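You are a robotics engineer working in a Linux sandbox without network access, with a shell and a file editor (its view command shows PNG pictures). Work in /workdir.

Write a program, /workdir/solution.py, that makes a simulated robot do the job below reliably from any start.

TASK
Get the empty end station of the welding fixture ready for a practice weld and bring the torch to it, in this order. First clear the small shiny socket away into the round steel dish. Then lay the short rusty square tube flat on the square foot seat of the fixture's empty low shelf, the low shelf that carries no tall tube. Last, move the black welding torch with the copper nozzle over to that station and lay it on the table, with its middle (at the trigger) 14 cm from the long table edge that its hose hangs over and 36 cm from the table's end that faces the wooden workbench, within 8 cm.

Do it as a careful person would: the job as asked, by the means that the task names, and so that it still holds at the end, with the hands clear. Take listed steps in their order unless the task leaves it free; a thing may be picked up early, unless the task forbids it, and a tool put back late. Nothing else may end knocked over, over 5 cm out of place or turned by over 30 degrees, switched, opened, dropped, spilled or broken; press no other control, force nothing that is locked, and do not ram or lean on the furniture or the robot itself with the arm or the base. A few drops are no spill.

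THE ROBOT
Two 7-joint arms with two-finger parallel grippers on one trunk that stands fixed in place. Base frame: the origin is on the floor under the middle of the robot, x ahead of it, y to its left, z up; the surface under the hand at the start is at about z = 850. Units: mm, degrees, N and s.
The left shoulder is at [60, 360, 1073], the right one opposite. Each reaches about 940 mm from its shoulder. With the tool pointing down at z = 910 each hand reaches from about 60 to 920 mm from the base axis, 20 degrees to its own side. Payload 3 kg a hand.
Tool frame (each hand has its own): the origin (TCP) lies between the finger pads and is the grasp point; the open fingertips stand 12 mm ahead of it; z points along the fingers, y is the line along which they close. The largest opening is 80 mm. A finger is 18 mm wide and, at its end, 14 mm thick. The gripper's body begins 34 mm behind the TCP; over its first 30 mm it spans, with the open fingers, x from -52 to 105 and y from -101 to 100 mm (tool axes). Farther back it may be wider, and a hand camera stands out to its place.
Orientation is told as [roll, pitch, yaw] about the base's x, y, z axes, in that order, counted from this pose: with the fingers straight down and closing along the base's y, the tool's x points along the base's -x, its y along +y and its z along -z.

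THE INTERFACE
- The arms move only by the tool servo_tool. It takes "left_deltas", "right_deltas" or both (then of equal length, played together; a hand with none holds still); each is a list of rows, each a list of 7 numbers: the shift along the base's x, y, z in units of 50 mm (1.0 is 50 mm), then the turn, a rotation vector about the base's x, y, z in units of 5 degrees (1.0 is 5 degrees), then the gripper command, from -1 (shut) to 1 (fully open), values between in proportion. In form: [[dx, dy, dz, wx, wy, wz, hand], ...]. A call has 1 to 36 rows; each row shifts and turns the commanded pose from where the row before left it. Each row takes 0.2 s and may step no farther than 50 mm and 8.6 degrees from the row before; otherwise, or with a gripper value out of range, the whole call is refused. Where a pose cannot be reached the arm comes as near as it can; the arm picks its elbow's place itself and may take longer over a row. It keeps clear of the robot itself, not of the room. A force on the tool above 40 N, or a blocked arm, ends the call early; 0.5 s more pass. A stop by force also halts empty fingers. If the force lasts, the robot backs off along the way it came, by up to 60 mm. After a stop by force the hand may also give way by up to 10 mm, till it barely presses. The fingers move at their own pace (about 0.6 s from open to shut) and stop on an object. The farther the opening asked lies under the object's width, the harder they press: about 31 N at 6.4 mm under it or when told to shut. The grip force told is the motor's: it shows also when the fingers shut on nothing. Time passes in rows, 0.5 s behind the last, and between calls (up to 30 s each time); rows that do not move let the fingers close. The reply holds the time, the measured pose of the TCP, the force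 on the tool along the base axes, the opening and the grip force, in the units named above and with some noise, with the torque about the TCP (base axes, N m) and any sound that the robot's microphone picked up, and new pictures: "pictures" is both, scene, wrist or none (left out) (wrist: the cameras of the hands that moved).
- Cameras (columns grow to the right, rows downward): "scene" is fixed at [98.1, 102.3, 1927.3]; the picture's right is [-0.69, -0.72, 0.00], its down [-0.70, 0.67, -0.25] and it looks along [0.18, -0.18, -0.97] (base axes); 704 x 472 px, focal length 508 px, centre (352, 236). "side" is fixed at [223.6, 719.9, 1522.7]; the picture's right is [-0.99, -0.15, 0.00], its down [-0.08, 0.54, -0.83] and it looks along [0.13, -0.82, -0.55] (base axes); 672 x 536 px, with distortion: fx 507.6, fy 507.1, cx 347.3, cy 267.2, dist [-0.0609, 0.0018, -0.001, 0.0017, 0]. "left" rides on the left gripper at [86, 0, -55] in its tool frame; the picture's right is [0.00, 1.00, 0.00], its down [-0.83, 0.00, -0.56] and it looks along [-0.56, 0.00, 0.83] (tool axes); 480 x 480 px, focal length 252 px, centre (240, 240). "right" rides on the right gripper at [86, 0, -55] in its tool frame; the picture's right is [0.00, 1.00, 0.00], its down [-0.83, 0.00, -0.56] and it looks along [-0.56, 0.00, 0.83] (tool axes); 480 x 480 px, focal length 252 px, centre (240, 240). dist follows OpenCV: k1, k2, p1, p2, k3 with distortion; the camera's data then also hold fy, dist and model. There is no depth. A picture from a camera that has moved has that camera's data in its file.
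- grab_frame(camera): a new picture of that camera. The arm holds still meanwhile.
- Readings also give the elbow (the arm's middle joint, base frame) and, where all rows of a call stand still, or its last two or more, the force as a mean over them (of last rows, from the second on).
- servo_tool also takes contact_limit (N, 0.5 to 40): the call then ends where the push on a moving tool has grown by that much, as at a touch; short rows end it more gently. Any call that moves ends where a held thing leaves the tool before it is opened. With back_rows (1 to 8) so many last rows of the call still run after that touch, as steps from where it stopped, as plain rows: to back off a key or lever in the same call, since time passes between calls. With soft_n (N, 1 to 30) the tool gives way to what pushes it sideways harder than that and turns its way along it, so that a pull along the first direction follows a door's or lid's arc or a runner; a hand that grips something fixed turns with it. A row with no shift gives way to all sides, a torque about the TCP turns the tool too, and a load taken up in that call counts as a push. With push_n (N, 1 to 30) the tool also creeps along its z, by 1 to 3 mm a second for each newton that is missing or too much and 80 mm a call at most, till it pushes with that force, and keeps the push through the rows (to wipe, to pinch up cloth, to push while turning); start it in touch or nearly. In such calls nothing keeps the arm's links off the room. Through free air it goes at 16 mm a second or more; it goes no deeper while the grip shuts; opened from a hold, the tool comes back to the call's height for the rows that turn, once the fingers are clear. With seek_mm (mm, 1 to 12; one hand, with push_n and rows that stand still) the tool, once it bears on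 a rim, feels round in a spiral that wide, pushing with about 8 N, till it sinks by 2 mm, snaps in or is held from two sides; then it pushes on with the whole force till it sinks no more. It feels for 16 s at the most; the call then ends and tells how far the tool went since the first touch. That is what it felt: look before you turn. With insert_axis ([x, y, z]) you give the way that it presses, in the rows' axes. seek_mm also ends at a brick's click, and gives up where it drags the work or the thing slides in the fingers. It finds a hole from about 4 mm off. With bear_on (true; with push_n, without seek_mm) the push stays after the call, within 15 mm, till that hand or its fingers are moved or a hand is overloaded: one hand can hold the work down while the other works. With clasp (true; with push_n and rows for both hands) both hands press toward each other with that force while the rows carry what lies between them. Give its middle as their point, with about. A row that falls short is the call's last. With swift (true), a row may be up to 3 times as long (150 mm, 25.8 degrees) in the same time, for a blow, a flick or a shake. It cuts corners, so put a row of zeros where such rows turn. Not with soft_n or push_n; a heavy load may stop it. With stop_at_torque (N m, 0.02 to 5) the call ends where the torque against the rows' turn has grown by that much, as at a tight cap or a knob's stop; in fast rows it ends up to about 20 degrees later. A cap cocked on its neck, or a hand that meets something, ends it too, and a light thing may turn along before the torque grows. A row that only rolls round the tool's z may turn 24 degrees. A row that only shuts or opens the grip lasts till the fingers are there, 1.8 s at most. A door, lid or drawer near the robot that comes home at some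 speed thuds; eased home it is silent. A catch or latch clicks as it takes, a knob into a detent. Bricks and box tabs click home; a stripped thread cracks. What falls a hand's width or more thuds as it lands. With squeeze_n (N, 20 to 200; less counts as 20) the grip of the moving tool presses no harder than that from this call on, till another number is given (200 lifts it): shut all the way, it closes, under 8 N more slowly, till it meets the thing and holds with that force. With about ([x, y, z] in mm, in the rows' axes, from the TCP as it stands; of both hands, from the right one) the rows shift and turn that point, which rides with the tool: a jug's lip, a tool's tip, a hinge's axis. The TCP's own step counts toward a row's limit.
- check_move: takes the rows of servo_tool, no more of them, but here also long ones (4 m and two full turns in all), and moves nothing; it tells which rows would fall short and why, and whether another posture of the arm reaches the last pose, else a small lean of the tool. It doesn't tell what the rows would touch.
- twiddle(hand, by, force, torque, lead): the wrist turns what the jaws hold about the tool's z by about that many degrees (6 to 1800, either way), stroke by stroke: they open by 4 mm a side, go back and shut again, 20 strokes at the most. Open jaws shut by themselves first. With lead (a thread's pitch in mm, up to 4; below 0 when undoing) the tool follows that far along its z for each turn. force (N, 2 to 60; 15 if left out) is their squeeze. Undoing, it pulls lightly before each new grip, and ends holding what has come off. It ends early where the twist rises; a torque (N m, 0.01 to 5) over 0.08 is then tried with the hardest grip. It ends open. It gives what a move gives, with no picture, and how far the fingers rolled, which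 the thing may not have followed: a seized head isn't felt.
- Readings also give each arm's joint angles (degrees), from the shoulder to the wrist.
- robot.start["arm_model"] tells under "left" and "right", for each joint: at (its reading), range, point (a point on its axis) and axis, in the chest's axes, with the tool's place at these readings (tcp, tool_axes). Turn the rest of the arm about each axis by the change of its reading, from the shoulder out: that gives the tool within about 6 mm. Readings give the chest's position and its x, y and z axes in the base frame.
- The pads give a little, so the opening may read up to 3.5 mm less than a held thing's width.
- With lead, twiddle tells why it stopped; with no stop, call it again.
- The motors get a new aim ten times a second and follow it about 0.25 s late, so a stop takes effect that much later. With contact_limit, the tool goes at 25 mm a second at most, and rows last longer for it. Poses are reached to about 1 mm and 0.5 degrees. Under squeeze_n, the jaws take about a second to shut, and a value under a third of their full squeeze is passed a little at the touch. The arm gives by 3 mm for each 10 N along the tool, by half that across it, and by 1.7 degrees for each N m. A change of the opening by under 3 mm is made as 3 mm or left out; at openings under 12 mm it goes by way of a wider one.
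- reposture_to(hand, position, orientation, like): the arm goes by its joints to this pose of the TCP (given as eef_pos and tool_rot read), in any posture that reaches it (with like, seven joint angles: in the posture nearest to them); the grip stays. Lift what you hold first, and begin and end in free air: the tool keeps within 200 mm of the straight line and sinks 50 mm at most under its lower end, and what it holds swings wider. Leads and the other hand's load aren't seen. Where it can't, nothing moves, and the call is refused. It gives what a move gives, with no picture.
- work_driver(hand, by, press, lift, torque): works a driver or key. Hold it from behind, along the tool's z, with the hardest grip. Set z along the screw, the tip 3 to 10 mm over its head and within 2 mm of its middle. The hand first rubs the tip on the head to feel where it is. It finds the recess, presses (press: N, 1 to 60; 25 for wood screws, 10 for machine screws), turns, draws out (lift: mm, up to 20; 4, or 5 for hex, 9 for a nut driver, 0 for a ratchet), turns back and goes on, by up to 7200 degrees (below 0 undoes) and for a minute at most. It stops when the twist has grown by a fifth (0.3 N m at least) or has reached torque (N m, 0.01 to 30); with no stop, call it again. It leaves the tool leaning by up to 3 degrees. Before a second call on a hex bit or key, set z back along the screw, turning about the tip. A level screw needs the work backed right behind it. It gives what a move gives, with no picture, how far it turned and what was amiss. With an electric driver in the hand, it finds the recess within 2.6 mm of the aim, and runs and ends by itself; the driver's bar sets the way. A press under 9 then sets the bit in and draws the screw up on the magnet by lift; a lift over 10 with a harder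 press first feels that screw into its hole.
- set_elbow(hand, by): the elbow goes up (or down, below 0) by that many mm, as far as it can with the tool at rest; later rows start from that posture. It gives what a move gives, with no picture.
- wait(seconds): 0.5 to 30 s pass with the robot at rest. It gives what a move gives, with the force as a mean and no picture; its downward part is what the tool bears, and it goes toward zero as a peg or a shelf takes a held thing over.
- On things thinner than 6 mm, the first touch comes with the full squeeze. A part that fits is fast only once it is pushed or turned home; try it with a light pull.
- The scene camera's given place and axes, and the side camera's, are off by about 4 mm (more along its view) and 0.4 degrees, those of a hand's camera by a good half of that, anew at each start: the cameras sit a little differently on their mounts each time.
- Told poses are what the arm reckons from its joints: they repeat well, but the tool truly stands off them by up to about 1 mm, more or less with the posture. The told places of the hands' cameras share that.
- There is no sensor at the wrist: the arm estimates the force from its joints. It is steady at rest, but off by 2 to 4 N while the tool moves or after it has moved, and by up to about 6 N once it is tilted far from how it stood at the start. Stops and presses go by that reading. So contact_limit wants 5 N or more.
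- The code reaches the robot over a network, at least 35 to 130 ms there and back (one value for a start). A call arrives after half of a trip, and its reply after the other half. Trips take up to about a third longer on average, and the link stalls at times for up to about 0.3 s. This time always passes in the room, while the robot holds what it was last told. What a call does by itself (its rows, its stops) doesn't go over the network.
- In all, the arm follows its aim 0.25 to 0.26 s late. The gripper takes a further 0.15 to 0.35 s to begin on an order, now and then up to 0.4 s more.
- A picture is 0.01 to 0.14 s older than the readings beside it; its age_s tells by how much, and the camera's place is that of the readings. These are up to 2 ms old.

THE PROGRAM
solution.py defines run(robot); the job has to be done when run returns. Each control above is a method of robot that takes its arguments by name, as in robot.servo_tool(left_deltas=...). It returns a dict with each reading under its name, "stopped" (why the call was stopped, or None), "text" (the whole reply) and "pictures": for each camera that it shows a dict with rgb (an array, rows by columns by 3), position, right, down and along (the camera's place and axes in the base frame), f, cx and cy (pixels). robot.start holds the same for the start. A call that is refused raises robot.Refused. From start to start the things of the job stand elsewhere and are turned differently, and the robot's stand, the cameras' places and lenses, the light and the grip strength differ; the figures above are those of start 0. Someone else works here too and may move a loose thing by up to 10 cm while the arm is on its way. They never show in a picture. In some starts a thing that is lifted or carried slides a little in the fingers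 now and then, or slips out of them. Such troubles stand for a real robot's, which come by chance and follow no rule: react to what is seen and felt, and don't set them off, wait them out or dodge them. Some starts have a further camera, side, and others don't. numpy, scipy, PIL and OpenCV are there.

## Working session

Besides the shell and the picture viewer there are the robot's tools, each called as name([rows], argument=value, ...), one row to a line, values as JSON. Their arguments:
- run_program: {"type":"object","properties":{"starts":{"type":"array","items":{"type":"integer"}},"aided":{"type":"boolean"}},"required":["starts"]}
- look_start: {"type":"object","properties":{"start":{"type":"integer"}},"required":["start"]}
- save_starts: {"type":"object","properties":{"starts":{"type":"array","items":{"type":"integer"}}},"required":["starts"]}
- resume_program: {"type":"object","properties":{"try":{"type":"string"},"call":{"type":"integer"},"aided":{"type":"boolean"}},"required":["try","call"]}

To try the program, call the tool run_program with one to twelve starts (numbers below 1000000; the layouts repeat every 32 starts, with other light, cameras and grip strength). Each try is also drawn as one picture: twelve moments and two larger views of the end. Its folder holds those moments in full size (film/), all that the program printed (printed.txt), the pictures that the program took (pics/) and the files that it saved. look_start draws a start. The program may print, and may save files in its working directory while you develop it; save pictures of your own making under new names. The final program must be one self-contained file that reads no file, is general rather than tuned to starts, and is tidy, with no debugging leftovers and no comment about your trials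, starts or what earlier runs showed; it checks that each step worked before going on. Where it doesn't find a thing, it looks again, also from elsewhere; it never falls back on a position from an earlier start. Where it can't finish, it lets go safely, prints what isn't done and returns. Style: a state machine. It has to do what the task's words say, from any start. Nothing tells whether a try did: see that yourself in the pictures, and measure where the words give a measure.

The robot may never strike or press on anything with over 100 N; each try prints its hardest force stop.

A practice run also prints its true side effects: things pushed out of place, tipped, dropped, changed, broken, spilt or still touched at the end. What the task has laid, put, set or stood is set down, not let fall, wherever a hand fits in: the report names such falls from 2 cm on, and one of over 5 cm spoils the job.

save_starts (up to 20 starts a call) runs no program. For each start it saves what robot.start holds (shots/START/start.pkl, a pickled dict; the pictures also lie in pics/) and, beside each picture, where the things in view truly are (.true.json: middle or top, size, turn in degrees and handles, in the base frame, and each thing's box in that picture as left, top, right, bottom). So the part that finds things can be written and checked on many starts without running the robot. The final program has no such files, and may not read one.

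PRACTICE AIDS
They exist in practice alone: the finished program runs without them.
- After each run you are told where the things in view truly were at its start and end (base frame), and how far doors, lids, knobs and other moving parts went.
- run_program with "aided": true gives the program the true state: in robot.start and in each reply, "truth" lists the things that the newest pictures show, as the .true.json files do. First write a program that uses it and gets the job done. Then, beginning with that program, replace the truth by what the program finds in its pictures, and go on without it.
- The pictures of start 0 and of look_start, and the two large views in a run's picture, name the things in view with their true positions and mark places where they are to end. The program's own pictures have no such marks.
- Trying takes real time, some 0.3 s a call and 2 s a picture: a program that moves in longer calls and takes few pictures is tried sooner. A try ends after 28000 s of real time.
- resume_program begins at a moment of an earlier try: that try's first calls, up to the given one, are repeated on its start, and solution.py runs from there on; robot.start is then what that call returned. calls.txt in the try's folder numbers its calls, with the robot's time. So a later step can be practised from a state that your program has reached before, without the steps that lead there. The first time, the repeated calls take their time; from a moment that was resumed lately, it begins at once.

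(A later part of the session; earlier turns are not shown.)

```bash
cd /workdir && cat src/a_head.py src/c_room.py
```

```text
"""Ready the empty end station of the welding fixture and bring the torch to it.

The right arm does the work and its hand camera does the seeing; the left arm is parked.
Lengths are in mm and angles in degrees. Once the table is found, everything is told in the
table frame: its origin is the top's corner between the long edge next to the robot and the end
that faces the workbench, x runs into the table, y along the long edge and z up.
A hand pose is [x, y, z, yaw, lean]; a positive lean tips the hand so that its camera rises.
"""
import heapq
import itertools
from collections import Counter
from dataclasses import dataclass, replace

import cv2
import numpy as np
from scipy import ndimage, signal
from scipy.optimize import least_squares
from scipy.spatial.transform import Rotation

TABLE_HEIGHT = 850.0
HOLE_PITCH, HOLE_RADIUS, HOLE_CHAMFER = 50.0, 8.0, 1.0
TORCH_GOAL, TORCH_TOLERANCE = np.array([140.0, 360.0]), 80.0
HOSE_HEADING = -52.0    # the way in which its hose lets the torch lie at the station

SOCKET_RADIUS, SOCKET_BORE, SOCKET_LENGTH = 9.5, 6.0, 28.0
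TUBE_LENGTH, TUBE_SIDE = 70.0, 25.0
DISH_RADIUS, DISH_HEIGHT, DISH_FLOOR_RADIUS, DISH_FLOOR = 75.0, 42.0, 62.0, 14.0

# The torch, from the point of its handle's axis beside the trigger; x runs toward the neck.
TORCH_AXIS_HEIGHT, TORCH_BEND = 18.0, 35.0
TORCH_MIDDLE = np.array([24.0, 19.0])
TORCH_TRIGGER = np.array([0.0, 22.5])
TORCH_NOZZLE = np.array([220.0, 50.0])
TORCH_GRIP = np.array([-50.0, 0.0])
TORCH_RODS = [  # from, to, radius: handle, trigger, sleeve, neck, bend, nozzle
    ((-150, 0, 18), (52, 0, 18), 19), ((-25, 23, 17), (22, 22, 17), 7), ((66, 0, 19), (112, 0, 19), 11),
    ((112, 0, 20), (148, 0, 21), 7), ((148, 0, 21), (188, 27, 22), 7), ((194, 31, 22), (240, 64, 22), 11)]

# The fixture as boxes (low corner, high corner), from the middle of the empty station's seat.
SHELF_HEIGHT, SEAT_HALF = 195.0, 51.0
SHELF_BOX = ((-111, -51, -11), (139, 69, 0))
FIXTURE_BOXES = [
    SHELF_BOX,
    ((-64, -45, 0), (-52, 44, 8)),            # front stop bar
    ((-41, 50, 0), (34, 60, 8)),              # side stop bar
    ((-81, -205, -195), (125, 745, -185)),    # base plate
    ((-62, -205, -185), (70, -108, -160)),    # foot of the tall post
    ((-42, -180, -185), (10, -132, 275)),     # tall post
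    ((-34, -235, 243), (60, 33, 420)),        # clamp head over the seat
    ((-35, -24, -185), (12, 24, -11)),        # leg of the shelf
    ((-35, 80, -185), (-7, 106, -158)),       # knurled bolt
    ((-35, 195, -185), (100, 315, -160)),     # foot of the middle station
    ((-8, 232, -185), (42, 282, 50)),         # its leg
    ((-36, 190, 45), (210, 360, 170)),        # its shelf and clamp
    ((-126, 468, -11), (137, 595, 15)),       # the other low shelf
    ((-42, 495, -185), (60, 750, 505))]       # the tall tube, its post and clamp head

CAMERA_PLACE = np.array([86.0, 0.0, -55.0])
CAMERA_AXES = np.array([[0.0, 1.0, 0.0], [-0.83, 0.0, -0.56], [-0.56, 0.0, 0.83]])
FINGERS_DOWN = np.diag([-1.0, 1.0, -1.0])
WIDEST = 80.0


class Setback(Exception):
    """A step did not go as planned; the state machine looks again and retries."""


# ---------------------------------------------------------------- geometry

def turn(degrees):
    """The 2 x 2 rotation matrix."""
    c, s = np.cos(np.radians(degrees)), np.sin(np.radians(degrees))
    return np.array([[c, -s], [s, c]])


def wrap(degrees, period=360.0):
    return (degrees + period / 2) % period - period / 2


def about_z(degrees):
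    return Rotation.from_euler("z", degrees, degrees=True).as_matrix()


def tool_axes(pose):
    """The tool's x, y and z axes as columns, for one pose or an array of them."""
    angles = np.asarray(pose, float)[..., [4, 3]]
    return Rotation.from_euler("yz", angles, degrees=True).as_matrix() @ FINGERS_DOWN


def shifted(pose, x=0.0, y=0.0, z=0.0):
    return np.asarray(pose, float) + [x, y, z, 0, 0]


def camera_pose(x, y, z, yaw, lean):
    """The hand pose that puts the hand camera at x, y, z."""
    pose = np.array([x, y, z, yaw, lean], float)
    pose[:3] -= tool_axes(pose) @ CAMERA_PLACE
    return pose


@dataclass
class Frame:
    """A level frame, told in the base frame."""
    origin: np.ndarray
    yaw: float = 0.0

    def to_base(self, pose):
        place = self.origin + about_z(self.yaw) @ pose[:3]
        return np.array([*place, pose[3] + self.yaw, pose[4]])

    def from_base(self, pose):
        place = about_z(-self.yaw) @ (pose[:3] - self.origin)
        return np.array([*place, pose[3] - self.yaw, pose[4]])


@dataclass
class Thing:
    """Where a loose thing lies: its middle, its heading and the height of what it rests on."""
    xy: np.ndarray
    heading: float = 0.0
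    base: float = 0.0
    score: float = 0.0
    lying: bool = False

    def point(self, local):
        return self.xy + np.asarray(local, float) @ turn(self.heading).T


# ---------------------------------------------------------------- keeping clear

def box_points(low, high, step=16.0):
    """Points on the faces of a box."""
    ticks = [np.linspace(a, b, int(np.ceil((b - a) / step)) + 1) for a, b in zip(low, high)]
    points = np.array(list(itertools.product(*ticks)))
    return points[((points == low) | (points == high)).any(axis=1)]


def wrist_points():
    """The wrist behind the gripper: a cylinder round the tool's z."""
    angle, z = np.meshgrid(np.radians(np.arange(0, 360, 24)), np.linspace(-280, -100, 19))
    return np.stack([46 * np.cos(angle), 46 * np.sin(angle), z], -1).reshape(-1, 3)


HAND_POINTS = np.vstack([
    box_points((-20, -101, -62), (20, 101, -34), 13),    # gripper's body, lower part
    box_points((-31, -102, -100), (31, 102, -62), 20),   # and upper part
    box_points((-52, -19, -85), (-28, 19, -41)),         # box on its back
    box_points((72, -13, -86), (110, 13, -47)),          # camera
    box_points((30, -6, -92), (72, 6, -70)),             # camera's bracket
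    box_points((-35, -89, -152), (35, -40, -104)),       # guiding grip on the wrist
    wrist_points()])
FINGER_POINTS = np.vstack([box_points((-9, 0, -8), (9, 14, 12), 7),
                           box_points((-10, 4, -34), (10, 26, -16), 10)])


def finger_points(opening):
    finger = FINGER_POINTS + [0, opening / 2, 0]
    return np.vstack([finger, finger * [1, -1, 1]])


def box_distance(points, low, high):
    """Signed distance from points to a box."""
    beyond = np.maximum(np.subtract(low, points), points - high)
    outside = np.sqrt((np.maximum(beyond, 0) ** 2).sum(-1))
    return outside + np.minimum(beyond.max(-1), 0)


def rod_distance(points, start, end, radius):
    along = np.subtract(end, start)
    share = np.clip((points - start) @ along / (along @ along), 0, 1)
    return np.linalg.norm(points - start - share[..., None] * along, axis=-1) - radius


def thing_distance(name, thing, points):
    """Distance from points to the loose thing of that name."""
    local = (points - [*thing.xy, thing.base]) @ about_z(thing.heading)
    if name == "torch":
        return np.min([rod_distance(local, *rod) for rod in TORCH_RODS], axis=0)
    if name == "dish":
        section = np.stack([np.hypot(local[..., 0], local[..., 1]), local[..., 2]], -1)
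        return rod_distance(section, (DISH_FLOOR_RADIUS + 2, DISH_FLOOR - 4), (DISH_RADIUS - 2, DISH_HEIGHT - 2), 2)
    size = thing_size(name, thing)
    return box_distance(local, size * [-0.5, -0.5, 0], size * [0.5, 0.5, 1])


def thing_size(name, thing):
    """Length, width and height of the tube or the socket as it lies."""
    if name == "tube":
        return np.array([TUBE_LENGTH, TUBE_SIDE, TUBE_SIDE])
    across = 2 * SOCKET_RADIUS
    return np.array([SOCKET_LENGTH, across, across] if thing.lying else [across, across, SOCKET_LENGTH])


def thing_points(name, thing):
    """Points that outline the loose thing of that name."""
    if name == "torch":
        ring = np.array([[0, 1, 0], [0, -1, 0], [0, 0, -1], [1, 0, 0]])
        local = np.vstack([(np.linspace(start, end, 10)[:, None] + ring * radius).reshape(-1, 3)
                           for start, end, radius in TORCH_RODS])
    else:
        size = thing_size(name, thing)
        local = box_points(size * [-0.5, -0.5, 0], size * [0.5, 0.5, 1], 13)
    return local @ about_z(thing.heading).T + [*thing.xy, thing.base]


def sweep(path, step=15.0):
    """Poses along a path of waypoints, about a step apart at the hand's far ends."""
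    poses = [np.asarray(path[0], float)]
    for start, end in zip(path, path[1:]):
        change = np.subtract(end, start)
        way = np.linalg.norm(change[:3]) + 2 * abs(change[3]) + 4 * abs(change[4])
        poses.extend(np.linspace(start, end, int(np.ceil(way / step)) + 1)[1:])
    return np.array(poses)


class Room:
    """What is known to stand on the table, and how far the hand keeps from it."""

    def __init__(self, shoulder, seat):
        self.shoulder, self.seat = shoulder, seat
        self.things = {}

    def fixture_distance(self, points):
        local = points.reshape(-1, 3) - [*self.seat, SHELF_HEIGHT]
        distance = 50.0
        for low, high in FIXTURE_BOXES:
            near = local[local[:, 0] > low[0] - distance]
            near = near[(near[:, 2] < high[2] + distance) & (near[:, 2] > low[2] - distance)]
            if len(near):
                distance = min(distance, box_distance(near, low, high).min())
        return distance

    def things_distance(self, points, ignore=()):
        distance = 50.0
        for name, thing in self.things.items():
            low = points[np.abs(points[..., 2] - thing.base) < 70]
            if name not in ignore and len(low):
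                distance = min(distance, thing_distance(name, thing, low).min())
        return distance

    def elbow_room(self, poses):
        """How much farther the arm could fold, as the distance of its wrist from its shoulder."""
        along = tool_axes(poses)[:, :, 2]
        offset = poses[:, :3] - 207 * along - self.shoulder
        axial = (offset * along).sum(-1)
        radial = np.sqrt((offset ** 2).sum(-1) - axial ** 2)
        return np.hypot(axial, radial - 88).min() - 175

    def clearance(self, path, opening, ignore=(), load=None):
        """The least room of the hand and its load along a path, as a share of the room wanted.

        The load is a set of points in the tool frame. The named things do not count, and the
        fingers and the load may come right down on the table and the seat.
        """
        poses = sweep(path)
        to_table = tool_axes(poses).transpose(0, 2, 1)
        hand = HAND_POINTS @ to_table + poses[:, None, :3]
        tips = finger_points(opening) if load is None else np.vstack([finger_points(opening), load])
        tips = tips @ to_table + poses[:, None, :3]
        on_seat = (np.abs(tips[..., :2] - self.seat).max(-1) < SEAT_HALF) & (tips[..., 2] > SHELF_HEIGHT - 8)
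        return min(self.fixture_distance(hand) / 25, self.fixture_distance(tips[~on_seat]) / 12,
                   self.things_distance(hand, ignore) / 10, self.things_distance(tips, ignore) / 10,
                   hand[..., 2].min() / 10, self.elbow_room(poses) / 55)

    def route(self, start, end, opening, load=None):
        """Waypoints to the end: straight if that is clear, else up and back from the fixture."""
        routes = [[end]]
        top = max(start[2], end[2])
        for lane, height, rise in itertools.product((600, -230, -290, -340), (0, 90, 150, 250), (True, False)):
            height = max(top, height)
            legs = []
            for pose in (start, end):
                back, up = min(0, self.seat[0] + lane - pose[0]), height - pose[2]
                legs.append([shifted(pose, z=up) if rise else shifted(pose, x=back), shifted(pose, x=back, z=up)])
            routes.append([*legs[0], *legs[1][::-1], end])
        wanted = min(1.0, *(self.clearance([pose], opening, load=load) - 0.05 for pose in (start, end)))
        rooms = {}
        for waypoints in routes:
            key = np.array(waypoints).tobytes()
            if key not in rooms:
                rooms[key] = self.clearance([start, *waypoints], opening, load=load), waypoints
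                if rooms[key][0] >= wanted:
                    return waypoints
        room, waypoints = max(rooms.values(), key=lambda entry: entry[0])
        if room < min(0.25, wanted - 0.1):
            raise Setback("there is no clear way for the hand")
        return waypoints
```

```bash
cd /workdir && cat src/e_job.py
```

```text
# ---------------------------------------------------------------- choosing how to hold

HOVER = 42.0
YAW_RANGE = (-106.0, 262.0)
SEAT_LEAN = 27.0
TUBE_GRIP_HEIGHT = 19.0


@dataclass
class Grasp:
    """A hand pose for taking or setting down, entered from above or along the fingers."""
    pose: np.ndarray
    opening: float
    penalty: float = 0.0
    slanted: bool = False

    def raised(self, height=HOVER):
        back = -tool_axes(self.pose)[:, 2] if self.slanted else np.array([0.0, 0.0, 1.0])
        return shifted(self.pose, *(back * height / back[2]))


def yaws_like(yaw, period):
    """The wrist's yaws that equal this one but for whole periods."""
    return np.arange(YAW_RANGE[0] + (yaw - YAW_RANGE[0]) % period, YAW_RANGE[1], period)


def socket_grasps(socket):
    if socket.lying:
        ways = [(yaw + skew, 14, 46, abs(skew) / 60) for yaw in yaws_like(socket.heading, 180) for skew in (0, 18, -18)]
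        ways += [(yaw, 14, 54, 0.3) for yaw in yaws_like(socket.heading + 90, 180)]
    else:
        ways = [(yaw, 19, 46, 0) for yaw in yaws_like(0, 15)]
    grasps = []
    for (yaw, z, opening, penalty), lean, narrow, aside in itertools.product(
            ways, (0, 7, -7, 14, -14, 21, -21, -26, 30, 38, 46), (0, 12), (0, 4, -4)):
        xy = socket.xy + turn(yaw) @ [aside, 0]
        pose = np.array([*xy, socket.base + max(z, 14 + min(abs(lean), 20) / 6), yaw, lean])
        penalty += abs(lean) / 80 + (lean < 0) * 0.1 + narrow / 50 + abs(aside) / 14
        grasps.append(Grasp(pose, opening - narrow, penalty, abs(lean) > 15))
    return grasps


def tube_grasps(tube):
    """Best by its sides, with the hand leaning as it must under the clamp head; at a pinch by its ends."""
    leans = {SEAT_LEAN: 0, SEAT_LEAN + 9: 0.2, SEAT_LEAN + 18: 0.35, -SEAT_LEAN: 0.45, 0: 0.6, 14: 0.65, -14: 0.7}
    ways = [(skew, along, opening, abs(skew) / 60 + abs(along) / 60 + (52 - opening) / 50)
            for skew, along, opening in itertools.product((0, 20, -20), (0, 14, -14), (52, 40))]
    ways.append((90, 0, WIDEST, 1.3))
    return [Grasp(np.array([*tube.point((along, 0)), tube.base + TUBE_GRIP_HEIGHT, yaw, lean]), opening,
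                  penalty + leans[lean], slanted)
            for (skew, along, opening, penalty), lean, slanted in itertools.product(ways, leans, (False, True))
            for yaw in yaws_like(tube.heading + skew, 180)]


def torch_grasps(torch):
    """By the handle, behind the trigger."""
    return [Grasp(np.array([*torch.point(TORCH_GRIP), TORCH_AXIS_HEIGHT - 1, yaw, lean]), 60,
                  abs(yaw - 110) / 500 + abs(lean) / 40)
            for yaw in yaws_like(torch.heading, 180) for lean in (0, 12, -12)]


def torch_miss(torch):
    """How far the torch lies from its goal: by its middle, or a little more leniently by its trigger."""
    middle, trigger = np.linalg.norm(torch.point([TORCH_MIDDLE, TORCH_TRIGGER]) - TORCH_GOAL, axis=1)
    return max(middle, trigger - 10)


def ranked(grasps, room, yaw, ignore=(), load=None):
    """Yield the grasps that fit, those with much room, little penalty and little turning first."""
    roomy, tight = 1.2, 0.15
    costs = [grasp.penalty + abs(grasp.pose[3] - yaw) / 1500 for grasp in grasps]
    queue = sorted((cost - 2 * roomy ** 0.5, index, False) for index, cost in enumerate(costs))
    while queue:
        _, index, measured = heapq.heappop(queue)
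        grasp = grasps[index]
        if measured:
            yield grasp
        elif room.clearance([grasp.pose], grasp.opening, ignore, load) > tight:
            share = room.clearance([grasp.raised(), grasp.pose], grasp.opening, ignore, load)
            if share > tight:
                heapq.heappush(queue, (costs[index] - 2 * min(share, roomy) ** 0.5, index, True))


# ---------------------------------------------------------------- the job

STEPS = {"socket": "in the dish", "tube": "on the seat", "torch": "at the station"}
SURVEY_ROUNDS = [  # the camera's height, the hand's yaw and lean, and the places from which the camera looks
    ((290, 0, 11), ((140, 270), (140, 430), (50, 430), (50, 270), (50, 110), (140, 110))),
    ((310, 0, 3), ((170, 30), (10, 30), (10, 190), (170, 190), (170, 340), (10, 350), (50, 510))),
    ((270, 90, 11), ((60, 430), (60, 290), (170, 330), (185, 170), (60, 140), (70, 10), (185, 10)))]
TRIES = 12
SLIDE = 23.0    # how far a thing may sag in the fingers and still be held
GRIP_WIDTHS = {"socket": [(13, 32)], "tube": [(20, 29), (64, 74)], "torch": [(26, 40)]}


class Job:
    """The state machine: each state is a method that returns the next state."""

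    def __init__(self, robot):
        self.robot = robot
        self.arm, self.other_arm = Arm(robot, "right"), Arm(robot, "left")
        self.eyes = Eyes(self.arm)
        self.room = None
        self.held = None      # the name of the thing in the hand
        self.picked = None    # that thing as it lay, and the grasp that took it
        self.doubted = None   # where a last look before a grasp did not show the thing
        self.failed = []      # the poses of grasps that came to nothing
        self.open_steps = list(STEPS)

    def run(self):
        limits = {self.survey: 4 * TRIES, self.recover: 4 * TRIES, self.miss: 2}
        tries = Counter()
        state = self.make_way
        while state:
            tries[state] += 1
            if tries[state] > limits.get(state, TRIES):
                print(f"too many times in the state {state.__name__}")
                state = self.give_up
            try:
                state = state()
            except (Setback, self.robot.Refused) as trouble:
                print(f"{state.__name__}: {trouble}")
                state = None if state in (self.give_up, self.finish) else self.recover
        undone = "; ".join(f"the {name} is not seen {STEPS[name]}" for name in self.open_steps)
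        print(f"Not done: {undone}." if undone else "Done.")

    # ------------------------------------------------------------ finding the way about

    def make_way(self):
        """Draw both hands back toward the robot and park the left one."""
        for arm, side in ((self.other_arm, 560), (self.arm, -280)):
            back = np.array([300, *arm.pose[1:3], 0, 0])
            arm.move(back, np.array([300, side, 430, 0, 0]))
        return self.locate_table

    def locate_table(self):
        views = []
        for spot in ((300, -280, 430), (330, -160, 430), (330, -430, 430), (300, 0, 430), (250, -280, 540)):
            self.arm.move(np.array([*spot, 0, 0]))
            views.append(self.eyes.look())
            frame = find_corner(views) if len(views) > 1 else None
            if frame:
                self.arm.frame = frame
                return self.locate_seat
        print("the table's corner is not to be seen")
        return self.give_up

    def locate_seat(self):
        views = []
        for spot in ((20, 330, 480), (110, 180, 420), (60, 60, 450), (110, 280, 420), (60, 450, 450)):
            self.arm.move(camera_pose(*spot, 0, 0))
            views.append(self.eyes.look())
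            seat = sure(find_seat(views, (300, 120), (500, 400)), 0.3) if len(views) > 1 else None
            if seat:
                self.room = Room(self.arm.shoulder(), seat.xy)
                return self.calibrate
        print("the empty shelf is not to be seen")
        return self.give_up

    def calibrate(self):
        """Measure the camera's mount and the table's pose on the table's holes, then the seat."""
        spots = ((130, 130, 290, 0, 15), (110, 330, 290, 0, 15), (150, 330, 300, 90, 15), (230, 300, 320, 180, 10))
        views = self.look_from(camera_pose(*spot) for spot in spots) + self.look_at_shelf()
        self.eyes.calibrate(views)
        seat = sure(find_seat(views[-2:], *around(self.room.seat, 20)), 0.2)
        if seat is None:
            return self.locate_seat
        self.room = Room(self.arm.shoulder(), seat.xy)
        return self.survey

    def look_at_shelf(self):
        x, y = self.room.seat
        return self.look_from(camera_pose(x - 100, y + side, SHELF_HEIGHT + 175, 180, 38) for side in (50, -30))

    def travel(self, end, speed=200.0):
        self.arm.move(*self.route(self.arm.pose, end), speed=speed)

    def route(self, start, end):
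        if not self.held:
            return self.room.route(start, end, self.arm.opening)
        load = self.load()
        sagged = load + [0, 0, -0.7 * SLIDE] @ tool_axes(self.picked[1].pose)
        return self.room.route(start, end, self.arm.width, np.vstack([load, sagged]))

    def look_from(self, poses):
        views = []
        for pose in poses:
            self.travel(pose)
            views.append(self.eyes.look())
        return views

    def survey(self):
        """Find all the loose things, see which steps hold, and take up the first that does not."""
        self.travel(camera_pose(140, 270, 290, wrap(self.arm.pose[3] - 90) + 90, 10))
        self.arm.grip(WIDEST)
        self.arm.raise_elbow()
        self.room.things = things = {}
        for bearing, spots in SURVEY_ROUNDS:
            self.take_stock(self.look_from(camera_pose(*spot, *bearing) for spot in spots))
            if len(things) == 4:
                break
        self.open_steps = [name for name in STEPS if not self.in_place(name)]
        if not self.open_steps:
            return self.finish
        if "dish" not in things or self.open_steps[0] not in things:
            return self.miss
        return {"socket": self.pick_socket, "tube": self.pick_tube, "torch": self.pick_torch}[self.open_steps[0]]

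    def miss(self):
        print(f"the {self.open_steps[0] if 'dish' in self.room.things else 'dish'} is not to be seen")
        return self.survey

    def take_stock(self, views):
        """Seek the things not yet found in these views of the table."""
        things = self.room.things
        finders = {"dish": lambda: sure(find_dish(views, *WORK_AREA), 0.3),
                   "torch": lambda: sure(find_torch(views, (-60, 0), (380, 780)), 0.5),
                   "tube": lambda: self.seek_tube(views),
                   "socket": lambda: find_socket(views, things)}
        for name, finder in finders.items():
            thing = things.get(name) or finder()
            if thing:
                things[name] = thing

    def seek_tube(self, views):
        """The tube on the table, or else on the shelf; or None."""
        tubes = [find_tube(views, *WORK_AREA, 0.0, self.room.things)]
        if tubes[0].score < 0.38:
            shelf = self.room.seat + np.array(SHELF_BOX)[:, :2]
            tubes.append(find_tube(self.look_at_shelf(), *shelf, SHELF_HEIGHT, {}))
        return sure(max(tubes, key=lambda tube: tube.score), 0.3)

    def in_place(self, name):
        thing, dish = self.room.things.get(name), self.room.things.get("dish")
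        if thing is None:
            return False
        if name == "socket":
            return dish is not None and np.linalg.norm(thing.xy - dish.xy) < DISH_FLOOR_RADIUS
        if name == "tube":
            corners = thing_points("tube", thing)[:, :2] - self.room.seat
            return thing.base == SHELF_HEIGHT and np.abs(corners).max() < SEAT_HALF - 3
        return torch_miss(thing) < TORCH_TOLERANCE - 12

    # ------------------------------------------------------------ taking hold

    def best(self, grasps, ignore=()):
        """The best of these grasps that the arm can reach."""
        load = self.load() if self.held else None
        for grasp in grasps:
            grasp.penalty += 0.5 * sum(np.abs(grasp.pose - pose).max() < 12 for pose in self.failed)
        for grasp in itertools.islice(ranked(grasps, self.room, self.arm.pose[3], ignore, load), 25):
            try:
                way = self.route(self.arm.pose, grasp.raised())
            except Setback:
                continue
            if self.arm.reaches([*way, grasp.pose]):
                return grasp
        raise Setback("there is no room for the hand")

    def look_closely(self, grasp):
        """Views from both sides of a grasp's way in."""
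        across = tool_axes(grasp.pose)[:2, 1]
        poses = []
        for side in (-1, 1):
            for reach, rise in ((35, 45), (30, 20), (15, 5), (0, 0)):
                pose = shifted(grasp.raised(HOVER + rise), *(side * reach * across))
                if not reach or self.room.clearance([grasp.raised(), pose], self.arm.opening) > 0.8:
                    poses.append(pose)
                    break
        return self.look_from(poses)

    def confirm(self, name, within):
        """Take one more look at a thing. A doubt that a new survey has settled is not raised twice."""
        xy = self.room.things[name].xy
        thing = find_again(name, [self.eyes.look()], self.room.things)
        if thing is None or np.linalg.norm(thing.xy - xy) > within:
            if self.doubted is None or np.linalg.norm(self.doubted - xy) > 3:
                self.doubted = xy
                raise Setback(f"the {name} is no longer where it was")

    def pick(self, name, grasps):
        """Take a thing by the best of the grasps that `grasps` lists for it, and lift it a little."""
        things = self.room.things
        grasp = self.best(grasps(things[name]), [name])
        self.arm.grip(min(grasp.opening + 10, WIDEST))
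        thing = find_again(name, self.look_closely(grasp), things)
        if thing is None or np.linalg.norm(thing.xy - things[name].xy) > 10:
            raise Setback(f"the {name} is not where it was seen")
        things[name] = thing
        grasp = self.best(grasps(thing), [name])
        self.travel(grasp.raised())
        self.confirm(name, 5)
        self.arm.grip(grasp.opening)
        if self.arm.touch(grasp.pose):
            self.failed.append(grasp.pose)
            raise Setback(f"the hand met something on its way down to the {name}")
        if name == "torch":
            self.confirm(name, 11)
        self.arm.grip(0)
        if not any(least < self.arm.width < most for least, most in GRIP_WIDTHS[name]):
            self.arm.grip(grasp.opening)
            self.failed.append(grasp.pose)
            raise Setback(f"the fingers did not close on the {name}")
        if name == "tube":    # the fingers have squared it up
            thing.heading -= wrap(thing.heading - grasp.pose[3], 90)
        self.held, self.picked = name, (things.pop(name), grasp)
        self.arm.move(grasp.raised(), speed=80)
        self.check_hold()

    def holds(self):
        return self.held is not None and self.arm.width > 8

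    def check_hold(self):
        if not self.holds():
            raise Setback(f"the {self.held} is not in the hand")

    def load(self):
        """The held thing's outline in the tool frame."""
        thing, grasp = self.picked
        return (thing_points(self.held, thing) - grasp.pose[:3]) @ tool_axes(grasp.pose)

    def pick_socket(self):
        self.pick("socket", socket_grasps)
        return self.place_socket

    def pick_tube(self):
        self.pick("tube", tube_grasps)
        return self.place_tube

    def pick_torch(self):
        self.pick("torch", torch_grasps)
        return self.place_torch

    # ------------------------------------------------------------ setting down

    def carry(self, end, speed=150.0):
        self.travel(end, speed)
        self.check_hold()

    def set_down(self, place):
        """Lower the held thing until it rests, at about this place, then let go and withdraw."""
        self.arm.move(place.raised(SLIDE + 3), speed=60)
        self.check_hold()
        met = self.arm.touch(place.raised(-8), force=6)
        if met and self.arm.pose[2] > place.pose[2] + 3:
            self.arm.touch(place.raised(-3), force=15 if self.held == "torch" else 10)
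        self.check_hold()
        if self.arm.pose[2] > place.pose[2] + SLIDE + 1:
            raise Setback(f"something lies under the {self.held}")
        self.arm.grip(place.opening)
        self.held = None
        self.arm.move(place.raised(), speed=100)

    def place_socket(self):
        socket, grasp = self.picked

        def places():
            xy = self.room.things["dish"].xy
            outward = (xy - self.room.shoulder[:2]) / np.linalg.norm(xy - self.room.shoulder[:2])
            height = DISH_FLOOR + max(grasp.pose[2] - socket.base, 15)
            return [Grasp(np.array([*(xy + outward * offset), height, yaw, lean]), max(self.arm.width + 20, 42),
                          abs(lean - grasp.pose[4]) / 40 + offset / 200)
                    for yaw in yaws_like(0, 30) for lean in {0, 10, -10, 20, 30, grasp.pose[4]} for offset in (0, 22)]

        for _ in range(3):
            place = self.best(places())
            self.carry(place.raised(HOVER + 12))
            if self.refind_dish() < 8:
                self.set_down(place)
                return self.survey
        raise Setback("the dish does not stay put")

    def refind_dish(self):
        before = self.room.things["dish"]
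        dish = sure(find_dish([self.eyes.look()], *around(before.xy, 30)), 0.23)
        if dish is None:
            views = self.look_from(camera_pose(90, before.xy[1] + side, 250, 0, 10) for side in (0, 120))
            dish = sure(find_dish(views, *around(before.xy, 150)), 0.3)
        if dish is None:
            raise Setback("the dish is not to be seen")
        self.room.things["dish"] = dish
        return np.linalg.norm(dish.xy - before.xy)

    def place_tube(self):
        tube, grasp = self.picked
        height, lean = grasp.pose[2] - tube.base, grasp.pose[4]
        if abs(lean) < SEAT_LEAN or grasp.opening == WIDEST:
            return self.shift_tube
        along = (grasp.pose[:2] - tube.xy) @ turn(grasp.pose[3])[:, 0]
        yaw = 180 if lean > 0 else 0
        xy = self.room.seat + turn(yaw) @ [along, 0]
        place = Grasp(np.array([*xy, SHELF_HEIGHT + height, yaw, lean]), 50)
        if self.arm.pose[2] < SHELF_HEIGHT:
            spot = self.clear_spot()
            self.carry(np.array([*spot, *self.arm.pose[2:]]))
            self.carry(np.array([*spot, *place.raised(36)[2:]]))
        self.carry(place.raised(36))
        self.set_down(place)
        return self.survey

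    def clear_spot(self):
        """A place in front of the shelf with bare table under it, to lift the tube over."""
        def merit(xy):
            bare = self.room.things_distance(thing_points("tube", Thing(xy)))
            roomy = self.room.clearance([[*xy, *self.arm.pose[2:]]], self.arm.width, load=self.load())
            return bare + 60 * min(roomy, 1) - abs(xy[1] - self.room.seat[1]) / 4

        return max((self.room.seat + step for step in itertools.product((-230, -260), (0, 30, -30, 60, 90))), key=merit)

    def shift_tube(self):
        """Lay the tube on a free spot of the table, where a leaning hand can take it."""
        tube, grasp = self.picked
        places = []
        for x, y, yaw in itertools.product((70, 120, 170), range(100, 440, 40), (0, 90, 180)):
            next_yaws = yaws_like(tube.heading + yaw - grasp.pose[3], 180)
            room = max(self.room.clearance([[x, y, TUBE_GRIP_HEIGHT, each, SEAT_LEAN]], 52) for each in next_yaws)
            pose = np.array([x, y, grasp.pose[2] - tube.base, yaw, grasp.pose[4]])
            penalty = 2 * max(1.2 - room, 0) + np.linalg.norm(pose[:2] - tube.xy) / 1000
            places.append(Grasp(pose, max(grasp.opening, 50), penalty))
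        place = self.best(places)
        self.carry(place.raised())
        self.set_down(place)
        return self.survey

    def place_torch(self):
        torch, grasp = self.picked
        places = []
        for skew, dx, dy in itertools.product(range(-24, 25, 6), range(-48, 25, 8), range(-30, 46, 15)):
            goal = Thing(np.zeros(2), HOSE_HEADING + skew)
            goal.xy = TORCH_GOAL + [dx, dy] - goal.point(TORCH_MIDDLE)
            outline = thing_points("torch", goal)
            room = min(self.room.fixture_distance(outline), self.room.things_distance(outline))
            if room > 18 and torch_miss(goal) < TORCH_TOLERANCE - 18:
                yaw = grasp.pose[3] + wrap(goal.heading - torch.heading)
                pose = np.array([*goal.point(TORCH_GRIP), grasp.pose[2], yaw, grasp.pose[4]])
                places.append(Grasp(pose, grasp.opening, np.hypot(dx, dy) / 60 + abs(skew) / 25))
        place = self.best(places)
        self.carry(place.raised(), speed=80)
        self.set_down(place)
        return self.survey

    # ------------------------------------------------------------ trouble and ending

    def withdraw(self):
        """Back out from just over the table or the shelf, upward or along the fingers, if there is room."""
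        pose = self.arm.pose
        height = pose[2] - SHELF_HEIGHT * (pose[2] > SHELF_HEIGHT)
        for goal, slanted in itertools.product((1.6 * HOVER, HOVER), (False, True)):
            end = Grasp(pose, 0, slanted=slanted).raised(max(goal - height, 0))
            rooms = [self.room.fixture_distance(HAND_POINTS @ tool_axes(each).T + each[:3]) for each in (pose, end)]
            if rooms[1] > min(15, rooms[0] - 1) and self.arm.reaches([end]):
                self.arm.move(end, speed=80)
                return

    def recover(self):
        """Go on with what is still in the hand, or else draw back and look again."""
        if self.room is None:
            return self.make_way
        if self.holds():
            self.withdraw()
            return {"socket": self.place_socket, "tube": self.place_tube, "torch": self.place_torch}[self.held]
        if self.held:
            self.held = None
            self.arm.grip(min(max(self.arm.width + 15, self.picked[1].opening), WIDEST))
        self.withdraw()
        return self.survey

    def give_up(self):
        """Put back what is in the hand: where it was taken from, or else on what lies under it."""
        if self.holds():
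            grasp = self.picked[1]
            try:
                self.carry(grasp.raised())
                self.set_down(grasp)
            except (Setback, self.robot.Refused):
                self.arm.touch(shifted(self.arm.pose, z=14 - self.arm.pose[2]))
                self.arm.grip(grasp.opening)
                self.held = None
                self.withdraw()
        return self.finish if self.room else None

    def finish(self):
        self.travel(camera_pose(60, 270, 330, 0, 10))


def run(robot):
    Job(robot).run()
```

```bash
cd /workdir && cat src/b_eyes.py
```

```text
# ---------------------------------------------------------------- seeing

WORK_AREA = (0, 0), (315, 620)    # the table in front of the fixture


def around(xy, reach):
    """The low and the high corner of a square."""
    return np.subtract(xy, reach), np.add(xy, reach)


class Patch:
    """A rectangle of a level plane, sampled like a picture: rows run along x, columns along y."""

    def __init__(self, low, high, z=0.0, step=1.0):
        self.low, self.z, self.step = np.array(low, float), z, step
        self.shape = tuple(np.ceil((np.array(high) - self.low) / step).astype(int) + 1)

    def places(self):
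        return self.low + self.step * np.moveaxis(np.indices(self.shape), 0, -1)

    def within(self, low, high):
        places = self.places()
        return ((places >= low) & (places <= high)).all(-1)

    def sample(self, field, xy):
        cells = (np.moveaxis(np.asarray(xy), -1, 0).T - self.low).T / self.step
        return ndimage.map_coordinates(field, cells, order=1)

    def peak(self, field):
        """The place and the value of a field's maximum."""
        cell = np.array(np.unravel_index(np.argmax(field), field.shape))
        top, fine = field[tuple(cell)], cell.astype(float)
        for axis, unit in enumerate(np.eye(2, dtype=int)):
            if 0 < cell[axis] < field.shape[axis] - 1:
                before, after = field[tuple(cell - unit)], field[tuple(cell + unit)]
                fine[axis] += (after - before) / (2 * (2 * top - before - after) + 1e-9)
        return self.low + self.step * fine, float(top)


class View:
    """A picture of the hand camera: its brightness, its redness, and where the camera stood."""

    def __init__(self, picture, opening):
        self.lens = np.array([[picture["f"], 0, picture["cx"]], [0, picture["f"], picture["cy"]], [0, 0, 1]])
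        self.told_place = np.array(picture["position"], float)
        self.told_axes = np.array([picture["right"], picture["down"], picture["along"]], float)
        self.place, self.axes = self.told_place, self.told_axes
        self.free = self.past_the_hand(picture["rgb"].shape[:2], opening)
        red, green, blue = np.moveaxis(picture["rgb"].astype(np.float32) + 15, -1, 0)
        redness = cv2.GaussianBlur(np.log(red / np.sqrt(green * blue)), (0, 0), 1.0)
        self.layers = np.dstack([np.log((red + green + blue) / 3), redness - np.median(redness[self.free > 0])])

    def past_the_hand(self, shape, opening):
        """The mask of the pixels that the fingers and the gripper's body leave free."""
        hand = np.zeros(shape, np.uint8)
        body = np.array(list(itertools.product((0, 24), (-100, 100), (-33,))))
        for part in (*np.split(finger_points(opening), 2), body):
            pixels = (part - CAMERA_PLACE) @ CAMERA_AXES.T @ self.lens.T
            cv2.fillConvexPoly(hand, cv2.convexHull((pixels[:, :2] / pixels[:, 2:]).astype(np.int32)), 1)
        return 1 - cv2.dilate(hand, np.ones((15, 15), np.uint8))

    def located(self, frame, mount):
        """Tell the camera's pose in this frame; the mount is its true shift and turn from the told pose."""
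        to_frame = about_z(-frame.yaw)
        self.place = to_frame @ (self.told_place + mount[:3] @ self.told_axes - frame.origin)
        self.axes = Rotation.from_rotvec(mount[3:], degrees=True).as_matrix() @ self.told_axes @ to_frame.T
        return self

    def project(self, points):
        pixels = (points - self.place) @ self.axes.T @ self.lens.T
        return pixels[..., :2] / np.maximum(pixels[..., 2:], 1)

    def plan(self, patch):
        """The layers as seen from above if all lay in the patch's plane, and the mask of what is seen."""
        offset = np.array([*patch.low, patch.z]) - self.place
        to_camera = self.axes @ np.column_stack([[0, patch.step, 0], [patch.step, 0, 0], offset])
        options = dict(M=self.lens @ to_camera, dsize=patch.shape[::-1], flags=cv2.INTER_LINEAR | cv2.WARP_INVERSE_MAP)
        pixels_per_cell = patch.step * self.lens[0, 0] / abs(offset[2])
        layers = cv2.GaussianBlur(self.layers, (0, 0), 0.3 * pixels_per_cell) if pixels_per_cell > 1.5 else self.layers
        away = patch.places() - self.place[:2]
        ahead = away @ self.axes[2, :2] + offset[2] * self.axes[2, 2] > 20
        steep = np.linalg.norm(away, axis=-1) < -2.6 * offset[2]
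        seen = cv2.erode(cv2.warpPerspective(self.free, **options), np.ones((5, 5), np.uint8)) * ahead * steep
        return cv2.warpPerspective(layers, borderMode=cv2.BORDER_REPLICATE, **options), seen.astype(np.float32)

    def slopes(self, patch):
        """The layers' gradients in the patch's plane, per cell, as x + iy; and the mask of what is seen."""
        layers, seen = self.plan(patch)
        layers = cv2.GaussianBlur(layers, (0, 0), 0.8)
        along_x, along_y = (cv2.Scharr(layers, cv2.CV_32F, dx, 1 - dx, scale=1 / 32) for dx in (0, 1))
        return (along_x + 1j * along_y) * seen[..., None], seen


def correlate(field, kernel):
    """The real part of the correlation of two complex pictures."""
    return signal.fftconvolve(np.complex64(field), np.complex64(kernel[::-1, ::-1].conj()), "same").real


def ring_kernel(radius, step, power=1):
    """Unit normals of a circle, raised to a power, spread over about a cell and summing to one."""
    size = int(radius / step) + 3
    rows, columns = np.mgrid[-size:size + 1, -size:size + 1]
    weight = np.exp(-0.5 * ((np.hypot(rows, columns) - radius / step) / 0.7) ** 2)
    return weight / weight.sum() * np.exp(1j * power * np.arctan2(columns, rows))


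def hole_map(view, patch):
    """How much each place looks like the middle of a hole, from 0 to 1, and the mask of what is seen."""
    slopes, seen = view.slopes(patch)
    slope = slopes[..., 0]
    size = int(2 * HOLE_RADIUS / patch.step) + 1
    whole = cv2.erode(seen, np.ones((size, size), np.uint8))
    return correlate(slope / (np.abs(slope) + 0.05), ring_kernel(HOLE_RADIUS, patch.step)) * whole, whole


def lattice(yaw, phase, low, high):
    """The sites of a grid of holes, for indices from low to high."""
    steps = np.stack(np.meshgrid(*map(np.arange, low, high), indexing="ij"), -1)
    return (phase + HOLE_PITCH * steps) @ turn(yaw).T


def find_corner(views):
    """The table frame as seen in these views, from where its grid of holes begins; or None."""
    patch = Patch(*around(views[0].place[:2] + [200, 0], 520), step=2.0)
    maps, masks = zip(*(hole_map(view, patch) for view in views))
    holes, seen = np.sum(maps, 0) / np.maximum(np.sum(masks, 0), 1), np.max(masks, 0)
    holes -= np.maximum(cv2.dilate(holes, np.uint8(np.abs(ring_kernel(14, patch.step)) > 0.008)), 0)
    peaks = (holes == ndimage.maximum_filter(holes, 9)) & (holes > 0.15)
    spots, yaws = patch.places()[peaks], np.arange(-30, 30, 0.2)
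    if len(spots) < 20:
        return None
    waves = np.array([np.exp(2j * np.pi * spots @ turn(yaw) / HOLE_PITCH).mean(0) for yaw in yaws])
    best = np.argmax(np.abs(waves).sum(1))
    yaw, phase = yaws[best], np.angle(waves[best]) / (2 * np.pi) * HOLE_PITCH
    sites = lattice(yaw, phase, (-5, -25), (25, 25))
    found = np.clip(patch.sample(ndimage.maximum_filter(holes, 3), sites) * 10 - 1.3, 0, 1)
    gain = (found - 0.12) * patch.sample(seen, sites)
    beyond = gain[::-1, ::-1].cumsum(0).cumsum(1)[::-1, ::-1]
    i, j = np.unravel_index(np.argmax(beyond), beyond.shape)
    bare_row, bare_column = gain[i - 1, j:].sum(), gain[i:, j - 1].sum()
    if min(i, j) == 0 or beyond[i, j] < 15 or max(bare_row, bare_column) > -0.3:
        return None
    return Frame(np.array([*(sites[i, j] - turn(yaw) @ [HOLE_PITCH / 2, HOLE_PITCH / 2]), TABLE_HEIGHT]), yaw)


def sighted_holes(view):
    """The holes in front of the fixture that a view shows well: where they are, and their pixels."""
    patch = Patch((0, 0), (320, 700))
    holes, seen = hole_map(view, patch)
    sightings = []
    for site in lattice(0, HOLE_PITCH / 2, (0, 0), (6, 14)).reshape(-1, 2):
        near = Patch(*around(site, 8))
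        row, column = (near.low - patch.low).astype(int)
        window = np.s_[row:row + near.shape[0], column:column + near.shape[1]]
        xy, score = near.peak(holes[window])
        if score > 0.33 and seen[window].all() and np.abs(xy - site).max() < 7:
            sightings.append([*site, -HOLE_CHAMFER, *view.project(np.array([*xy, 0]))])
    return np.reshape(sightings, (-1, 5))


class Eyes:
    """The hand camera, with the correction of its mount."""

    def __init__(self, arm):
        self.arm, self.mount = arm, np.zeros(6)

    def look(self):
        return View(self.arm.picture(), self.arm.width).located(self.arm.frame, self.mount)

    def calibrate(self, views):
        """Fit the camera's mount and the arm's table frame to the holes in these views."""
        first = self.arm.frame
        spread = np.array([2, 2, 2, 0.3, 0.3, 0.3, 5, 5, 2, 1])

        def apply(values):
            self.mount, self.arm.frame = values[:6], Frame(first.origin + values[6:9], first.yaw + values[9])
            return [view.located(self.arm.frame, self.mount) for view in views]

        def misfit(values):
            errors = [view.project(holes[:, :3]) - holes[:, 3:] for view, holes in zip(apply(values), sightings)]
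            return np.concatenate([np.vstack(errors).ravel(), values / spread])

        values = np.concatenate([self.mount, np.zeros(4)])
        for _ in range(2):
            sightings = [sighted_holes(view) for view in apply(values)]
            if sum(map(len, sightings)) > 30:
                values = least_squares(misfit, values, loss="soft_l1", f_scale=0.7).x
        apply(values)


def pooled(views, patch, measure):
    """The mean of a measure of the views' gradients. What lies in the patch's plane adds up in it."""
    total, count = 0, 0.25 * len(views)
    for view in views:
        slopes, seen = view.slopes(patch)
        if seen.any():
            grain = np.median(np.abs(slopes[..., 0][seen > 0]))
            total, count = total + measure(slopes, 2 * grain + 0.008), count + seen
    return total / count if np.ndim(count) else np.zeros(patch.shape, complex)


def edges(slopes, faint):
    """Edges of either sign, as a strength up to one with twice the angle of their normal."""
    doubled = slopes ** 2 @ [1, 4]
    return doubled / (np.abs(doubled) + faint ** 2)


def brightening(slopes, faint):
    """The way in which it gets brighter, with a strength up to one."""
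    return slopes[..., 0] / (np.abs(slopes[..., 0]) + 2 * faint)


def rectangle(low, high):
    (x0, y0), (x1, y1) = low, high
    return [((x0, y0), (x1, y0)), ((x0, y1), (x1, y1)), ((x0, y0), (x0, y1)), ((x1, y0), (x1, y1))]


def line_kernel(lines, heading, step):
    """Straight edges, turned by the heading, in the form that `edges` gives them."""
    ends = np.array(lines, float) @ turn(heading).T / step
    size = int(np.abs(ends).max()) + 4
    kernel, count = np.zeros((2 * size + 1,) * 2, complex), 0
    for start, end in ends:
        cells = np.linspace(start, end, int(np.linalg.norm(end - start)) + 1) + size
        normal, weight = complex(*(end - start)) * 1j, len(cells) ** -0.5
        for corner in itertools.product((0, 1), repeat=2):
            index = cells.astype(int) + corner
            share = (1 - np.abs(cells - index)).prod(1)
            np.add.at(kernel, tuple(index.T), weight * share * (normal / abs(normal)) ** 2)
        count += weight * len(cells)
    return kernel / count


def free_of(things, patch, margin):
    """The mask of the patch's places that keep this margin from the things and lie outside the dish."""
    places = patch.places()
    points = np.dstack([places, np.full(patch.shape, TORCH_AXIS_HEIGHT)])
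    free = np.ones(patch.shape, bool)
    for name, thing in things.items():
        if name == "dish":
            free &= np.linalg.norm(places - thing.xy, axis=-1) > DISH_FLOOR_RADIUS + margin
        else:
            free &= thing_distance(name, thing, points) > margin
    return free


def find_seat(views, low, high):
    """The middle of the empty seat, from the outline of its shelf and of the two stop bars on it."""
    score, margin = 0, 140
    for low_corner, high_corner in FIXTURE_BOXES[:3]:
        patch = Patch(np.subtract(low, margin), np.add(high, margin), SHELF_HEIGHT + high_corner[2], 1.5)
        lines = rectangle(low_corner[:2], high_corner[:2])
        weight = 0.6 if high_corner[2] == 0 else 0.2
        score += weight * correlate(pooled(views, patch, edges), line_kernel(lines, 0, patch.step))
    xy, top = patch.peak(score * patch.within(low, high))
    return Thing(xy, score=top)


def find_dish(views, low, high):
    """The dish, from the circles of its rim and of its floor."""
    score = 0
    for radius, z in ((DISH_RADIUS - 1, DISH_HEIGHT), (DISH_FLOOR_RADIUS, DISH_FLOOR)):
        patch = Patch(np.subtract(low, DISH_RADIUS), np.add(high, DISH_RADIUS), z, 2.0)
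        score += correlate(pooled(views, patch, edges), ring_kernel(radius, patch.step, 2)) / 2
    xy, top = patch.peak(score)
    return Thing(xy, score=top)


def find_box(views, patch, size, weight, headings):
    """The best outline of a rectangle in the patch's plane; each of its four sides must show."""
    field = pooled(views, patch, edges)
    sides = rectangle(np.multiply(size, -0.5), np.multiply(size, 0.5))
    fits = []
    for heading in headings:
        each = [correlate(field, line_kernel([side], heading, patch.step)) for side in sides]
        xy, top = patch.peak(weight * np.sqrt(np.maximum(each, 0)).mean(0) ** 2)
        fits.append(Thing(xy, heading, score=top))
    return max(fits, key=lambda fit: fit.score)


def find_tube(views, low, high, base, others, headings=range(0, 180, 4), step=1.5):
    """The tube, from the outline of its top face."""
    patch = Patch(np.subtract(low, 40), np.add(high, 40), base + TUBE_SIDE - 0.5, step)
    allowed = free_of(others, patch, 10) & patch.within(low, high)
    return replace(find_box(views, patch, (TUBE_LENGTH, TUBE_SIDE - 1), allowed, headings), base=base)


def find_standing_socket(views, low, high, base, others, step=1.0):
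    """The socket, from the ring of its top: dark within, and mostly brighter than what is round it."""
    patch = Patch(np.subtract(low, 15), np.add(high, 15), base + SOCKET_LENGTH, step)
    rising, outlines = pooled(views, patch, brightening), pooled(views, patch, edges)
    inner, outer = (correlate(rising, ring_kernel(radius, step)) for radius in (SOCKET_BORE, SOCKET_RADIUS))
    outline = correlate(outlines, ring_kernel(SOCKET_RADIUS, step, 2))
    score = np.sqrt(np.maximum(inner, 0) * np.maximum(outline - outer, 0) / 2)
    xy, top = patch.peak(score * free_of(others, patch, 3) * patch.within(low, high))
    return Thing(xy, base=base, score=top)


def find_lying_socket(views, low, high, base, others, headings=range(0, 180, 10), step=1.0):
    """The socket on its side, from its outline and the reflections that fill it."""
    patch = Patch(np.subtract(low, 20), np.add(high, 20), base + SOCKET_RADIUS + 1, step)
    glitter = np.abs(pooled(views, patch, lambda slopes, faint: np.abs(edges(slopes, 3 * faint))))
    weight = 2 * cv2.GaussianBlur(glitter, (0, 0), 4 / step) * free_of(others, patch, 8) * patch.within(low, high)
    socket = find_box(views, patch, (SOCKET_LENGTH, 2 * SOCKET_RADIUS), weight, headings)
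    return replace(socket, base=base, lying=True)


def red_bars(views, low, high):
    """Longish red or copper things at the torch's height, each with its length as its score."""
    patch = Patch(low, high, TORCH_AXIS_HEIGHT + 4)
    plans = [view.plan(patch) for view in views]
    red = sum((layers[..., 1] > 0.22) * seen for layers, seen in plans)
    labels, count = ndimage.label(red > 0.5 * np.maximum(sum(seen for _, seen in plans), 1))
    bars = []
    for label in range(1, count + 1):
        places = patch.places()[labels == label]
        if len(places) > 150:
            spreads, axes = np.linalg.eigh(np.cov(places.T))
            heading = np.degrees(np.arctan2(axes[1, 1], axes[0, 1]))
            bars.append(Thing(places.mean(0), heading, score=np.sqrt(12 * spreads[1])))
    return [bar for bar in bars if 35 < bar.score < 85]


def find_torch(views, low, high):
    """The torch, from its red trigger and its copper nozzle."""
    span = TORCH_NOZZLE - TORCH_TRIGGER
    best = Thing(np.zeros(2))
    for trigger, nozzle in itertools.permutations(red_bars(views, low, high), 2):
        seen = nozzle.xy - trigger.xy
        heading = wrap(np.degrees(np.arctan2(seen[1], seen[0]) - np.arctan2(span[1], span[0])))
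        misfit = max(abs(np.linalg.norm(seen) - np.linalg.norm(span)), abs(wrap(trigger.heading - heading, 180)),
                     abs(wrap(nozzle.heading - heading - TORCH_BEND, 180)))
        if 1 - misfit / 30 > best.score:
            origin = (trigger.xy + nozzle.xy - turn(heading) @ (TORCH_TRIGGER + TORCH_NOZZLE)) / 2
            best = Thing(origin, heading, score=1 - misfit / 30)
    return best


def sure(thing, least):
    """The thing if it was seen with at least this score, else None."""
    return thing if thing.score >= least else None


def find_socket(views, things):
    """The socket in the dish, or else on the table, standing or lying; or None."""
    if "dish" in things:
        floor = (*around(things["dish"].xy, DISH_FLOOR_RADIUS - 8), DISH_FLOOR, {})
        socket = sure(find_standing_socket(views, *floor), 0.14) or sure(find_lying_socket(views, *floor), 0.07)
        if socket:
            return socket
    low, high = WORK_AREA
    return (sure(find_standing_socket(views, low, high, 0.0, things), 0.2)
            or sure(find_lying_socket(views, low, np.subtract(high, 22), 0.0, things), 0.16))


def find_again(name, views, things):
    """The named thing as these close views show it near its last place; or None."""
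    before = things[name]
    near = (*around(before.xy, 20), before.base, {})
    if name == "tube":
        return sure(find_tube(views, *near, before.heading + np.arange(-14, 15, 2), step=1.0), 0.25)
    if name == "socket" and before.lying:
        return sure(find_lying_socket(views, *near, before.heading + np.arange(-20, 21, 5)), 0.2)
    if name == "socket":
        return sure(find_standing_socket(views, *near), 0.2)
    trigger = before.point(TORCH_TRIGGER)
    for bar in red_bars(views, *around(trigger, 60)):
        if abs(wrap(bar.heading - before.heading, 180)) < 10:
            return replace(before, xy=before.xy + bar.xy - trigger)
    return None
```

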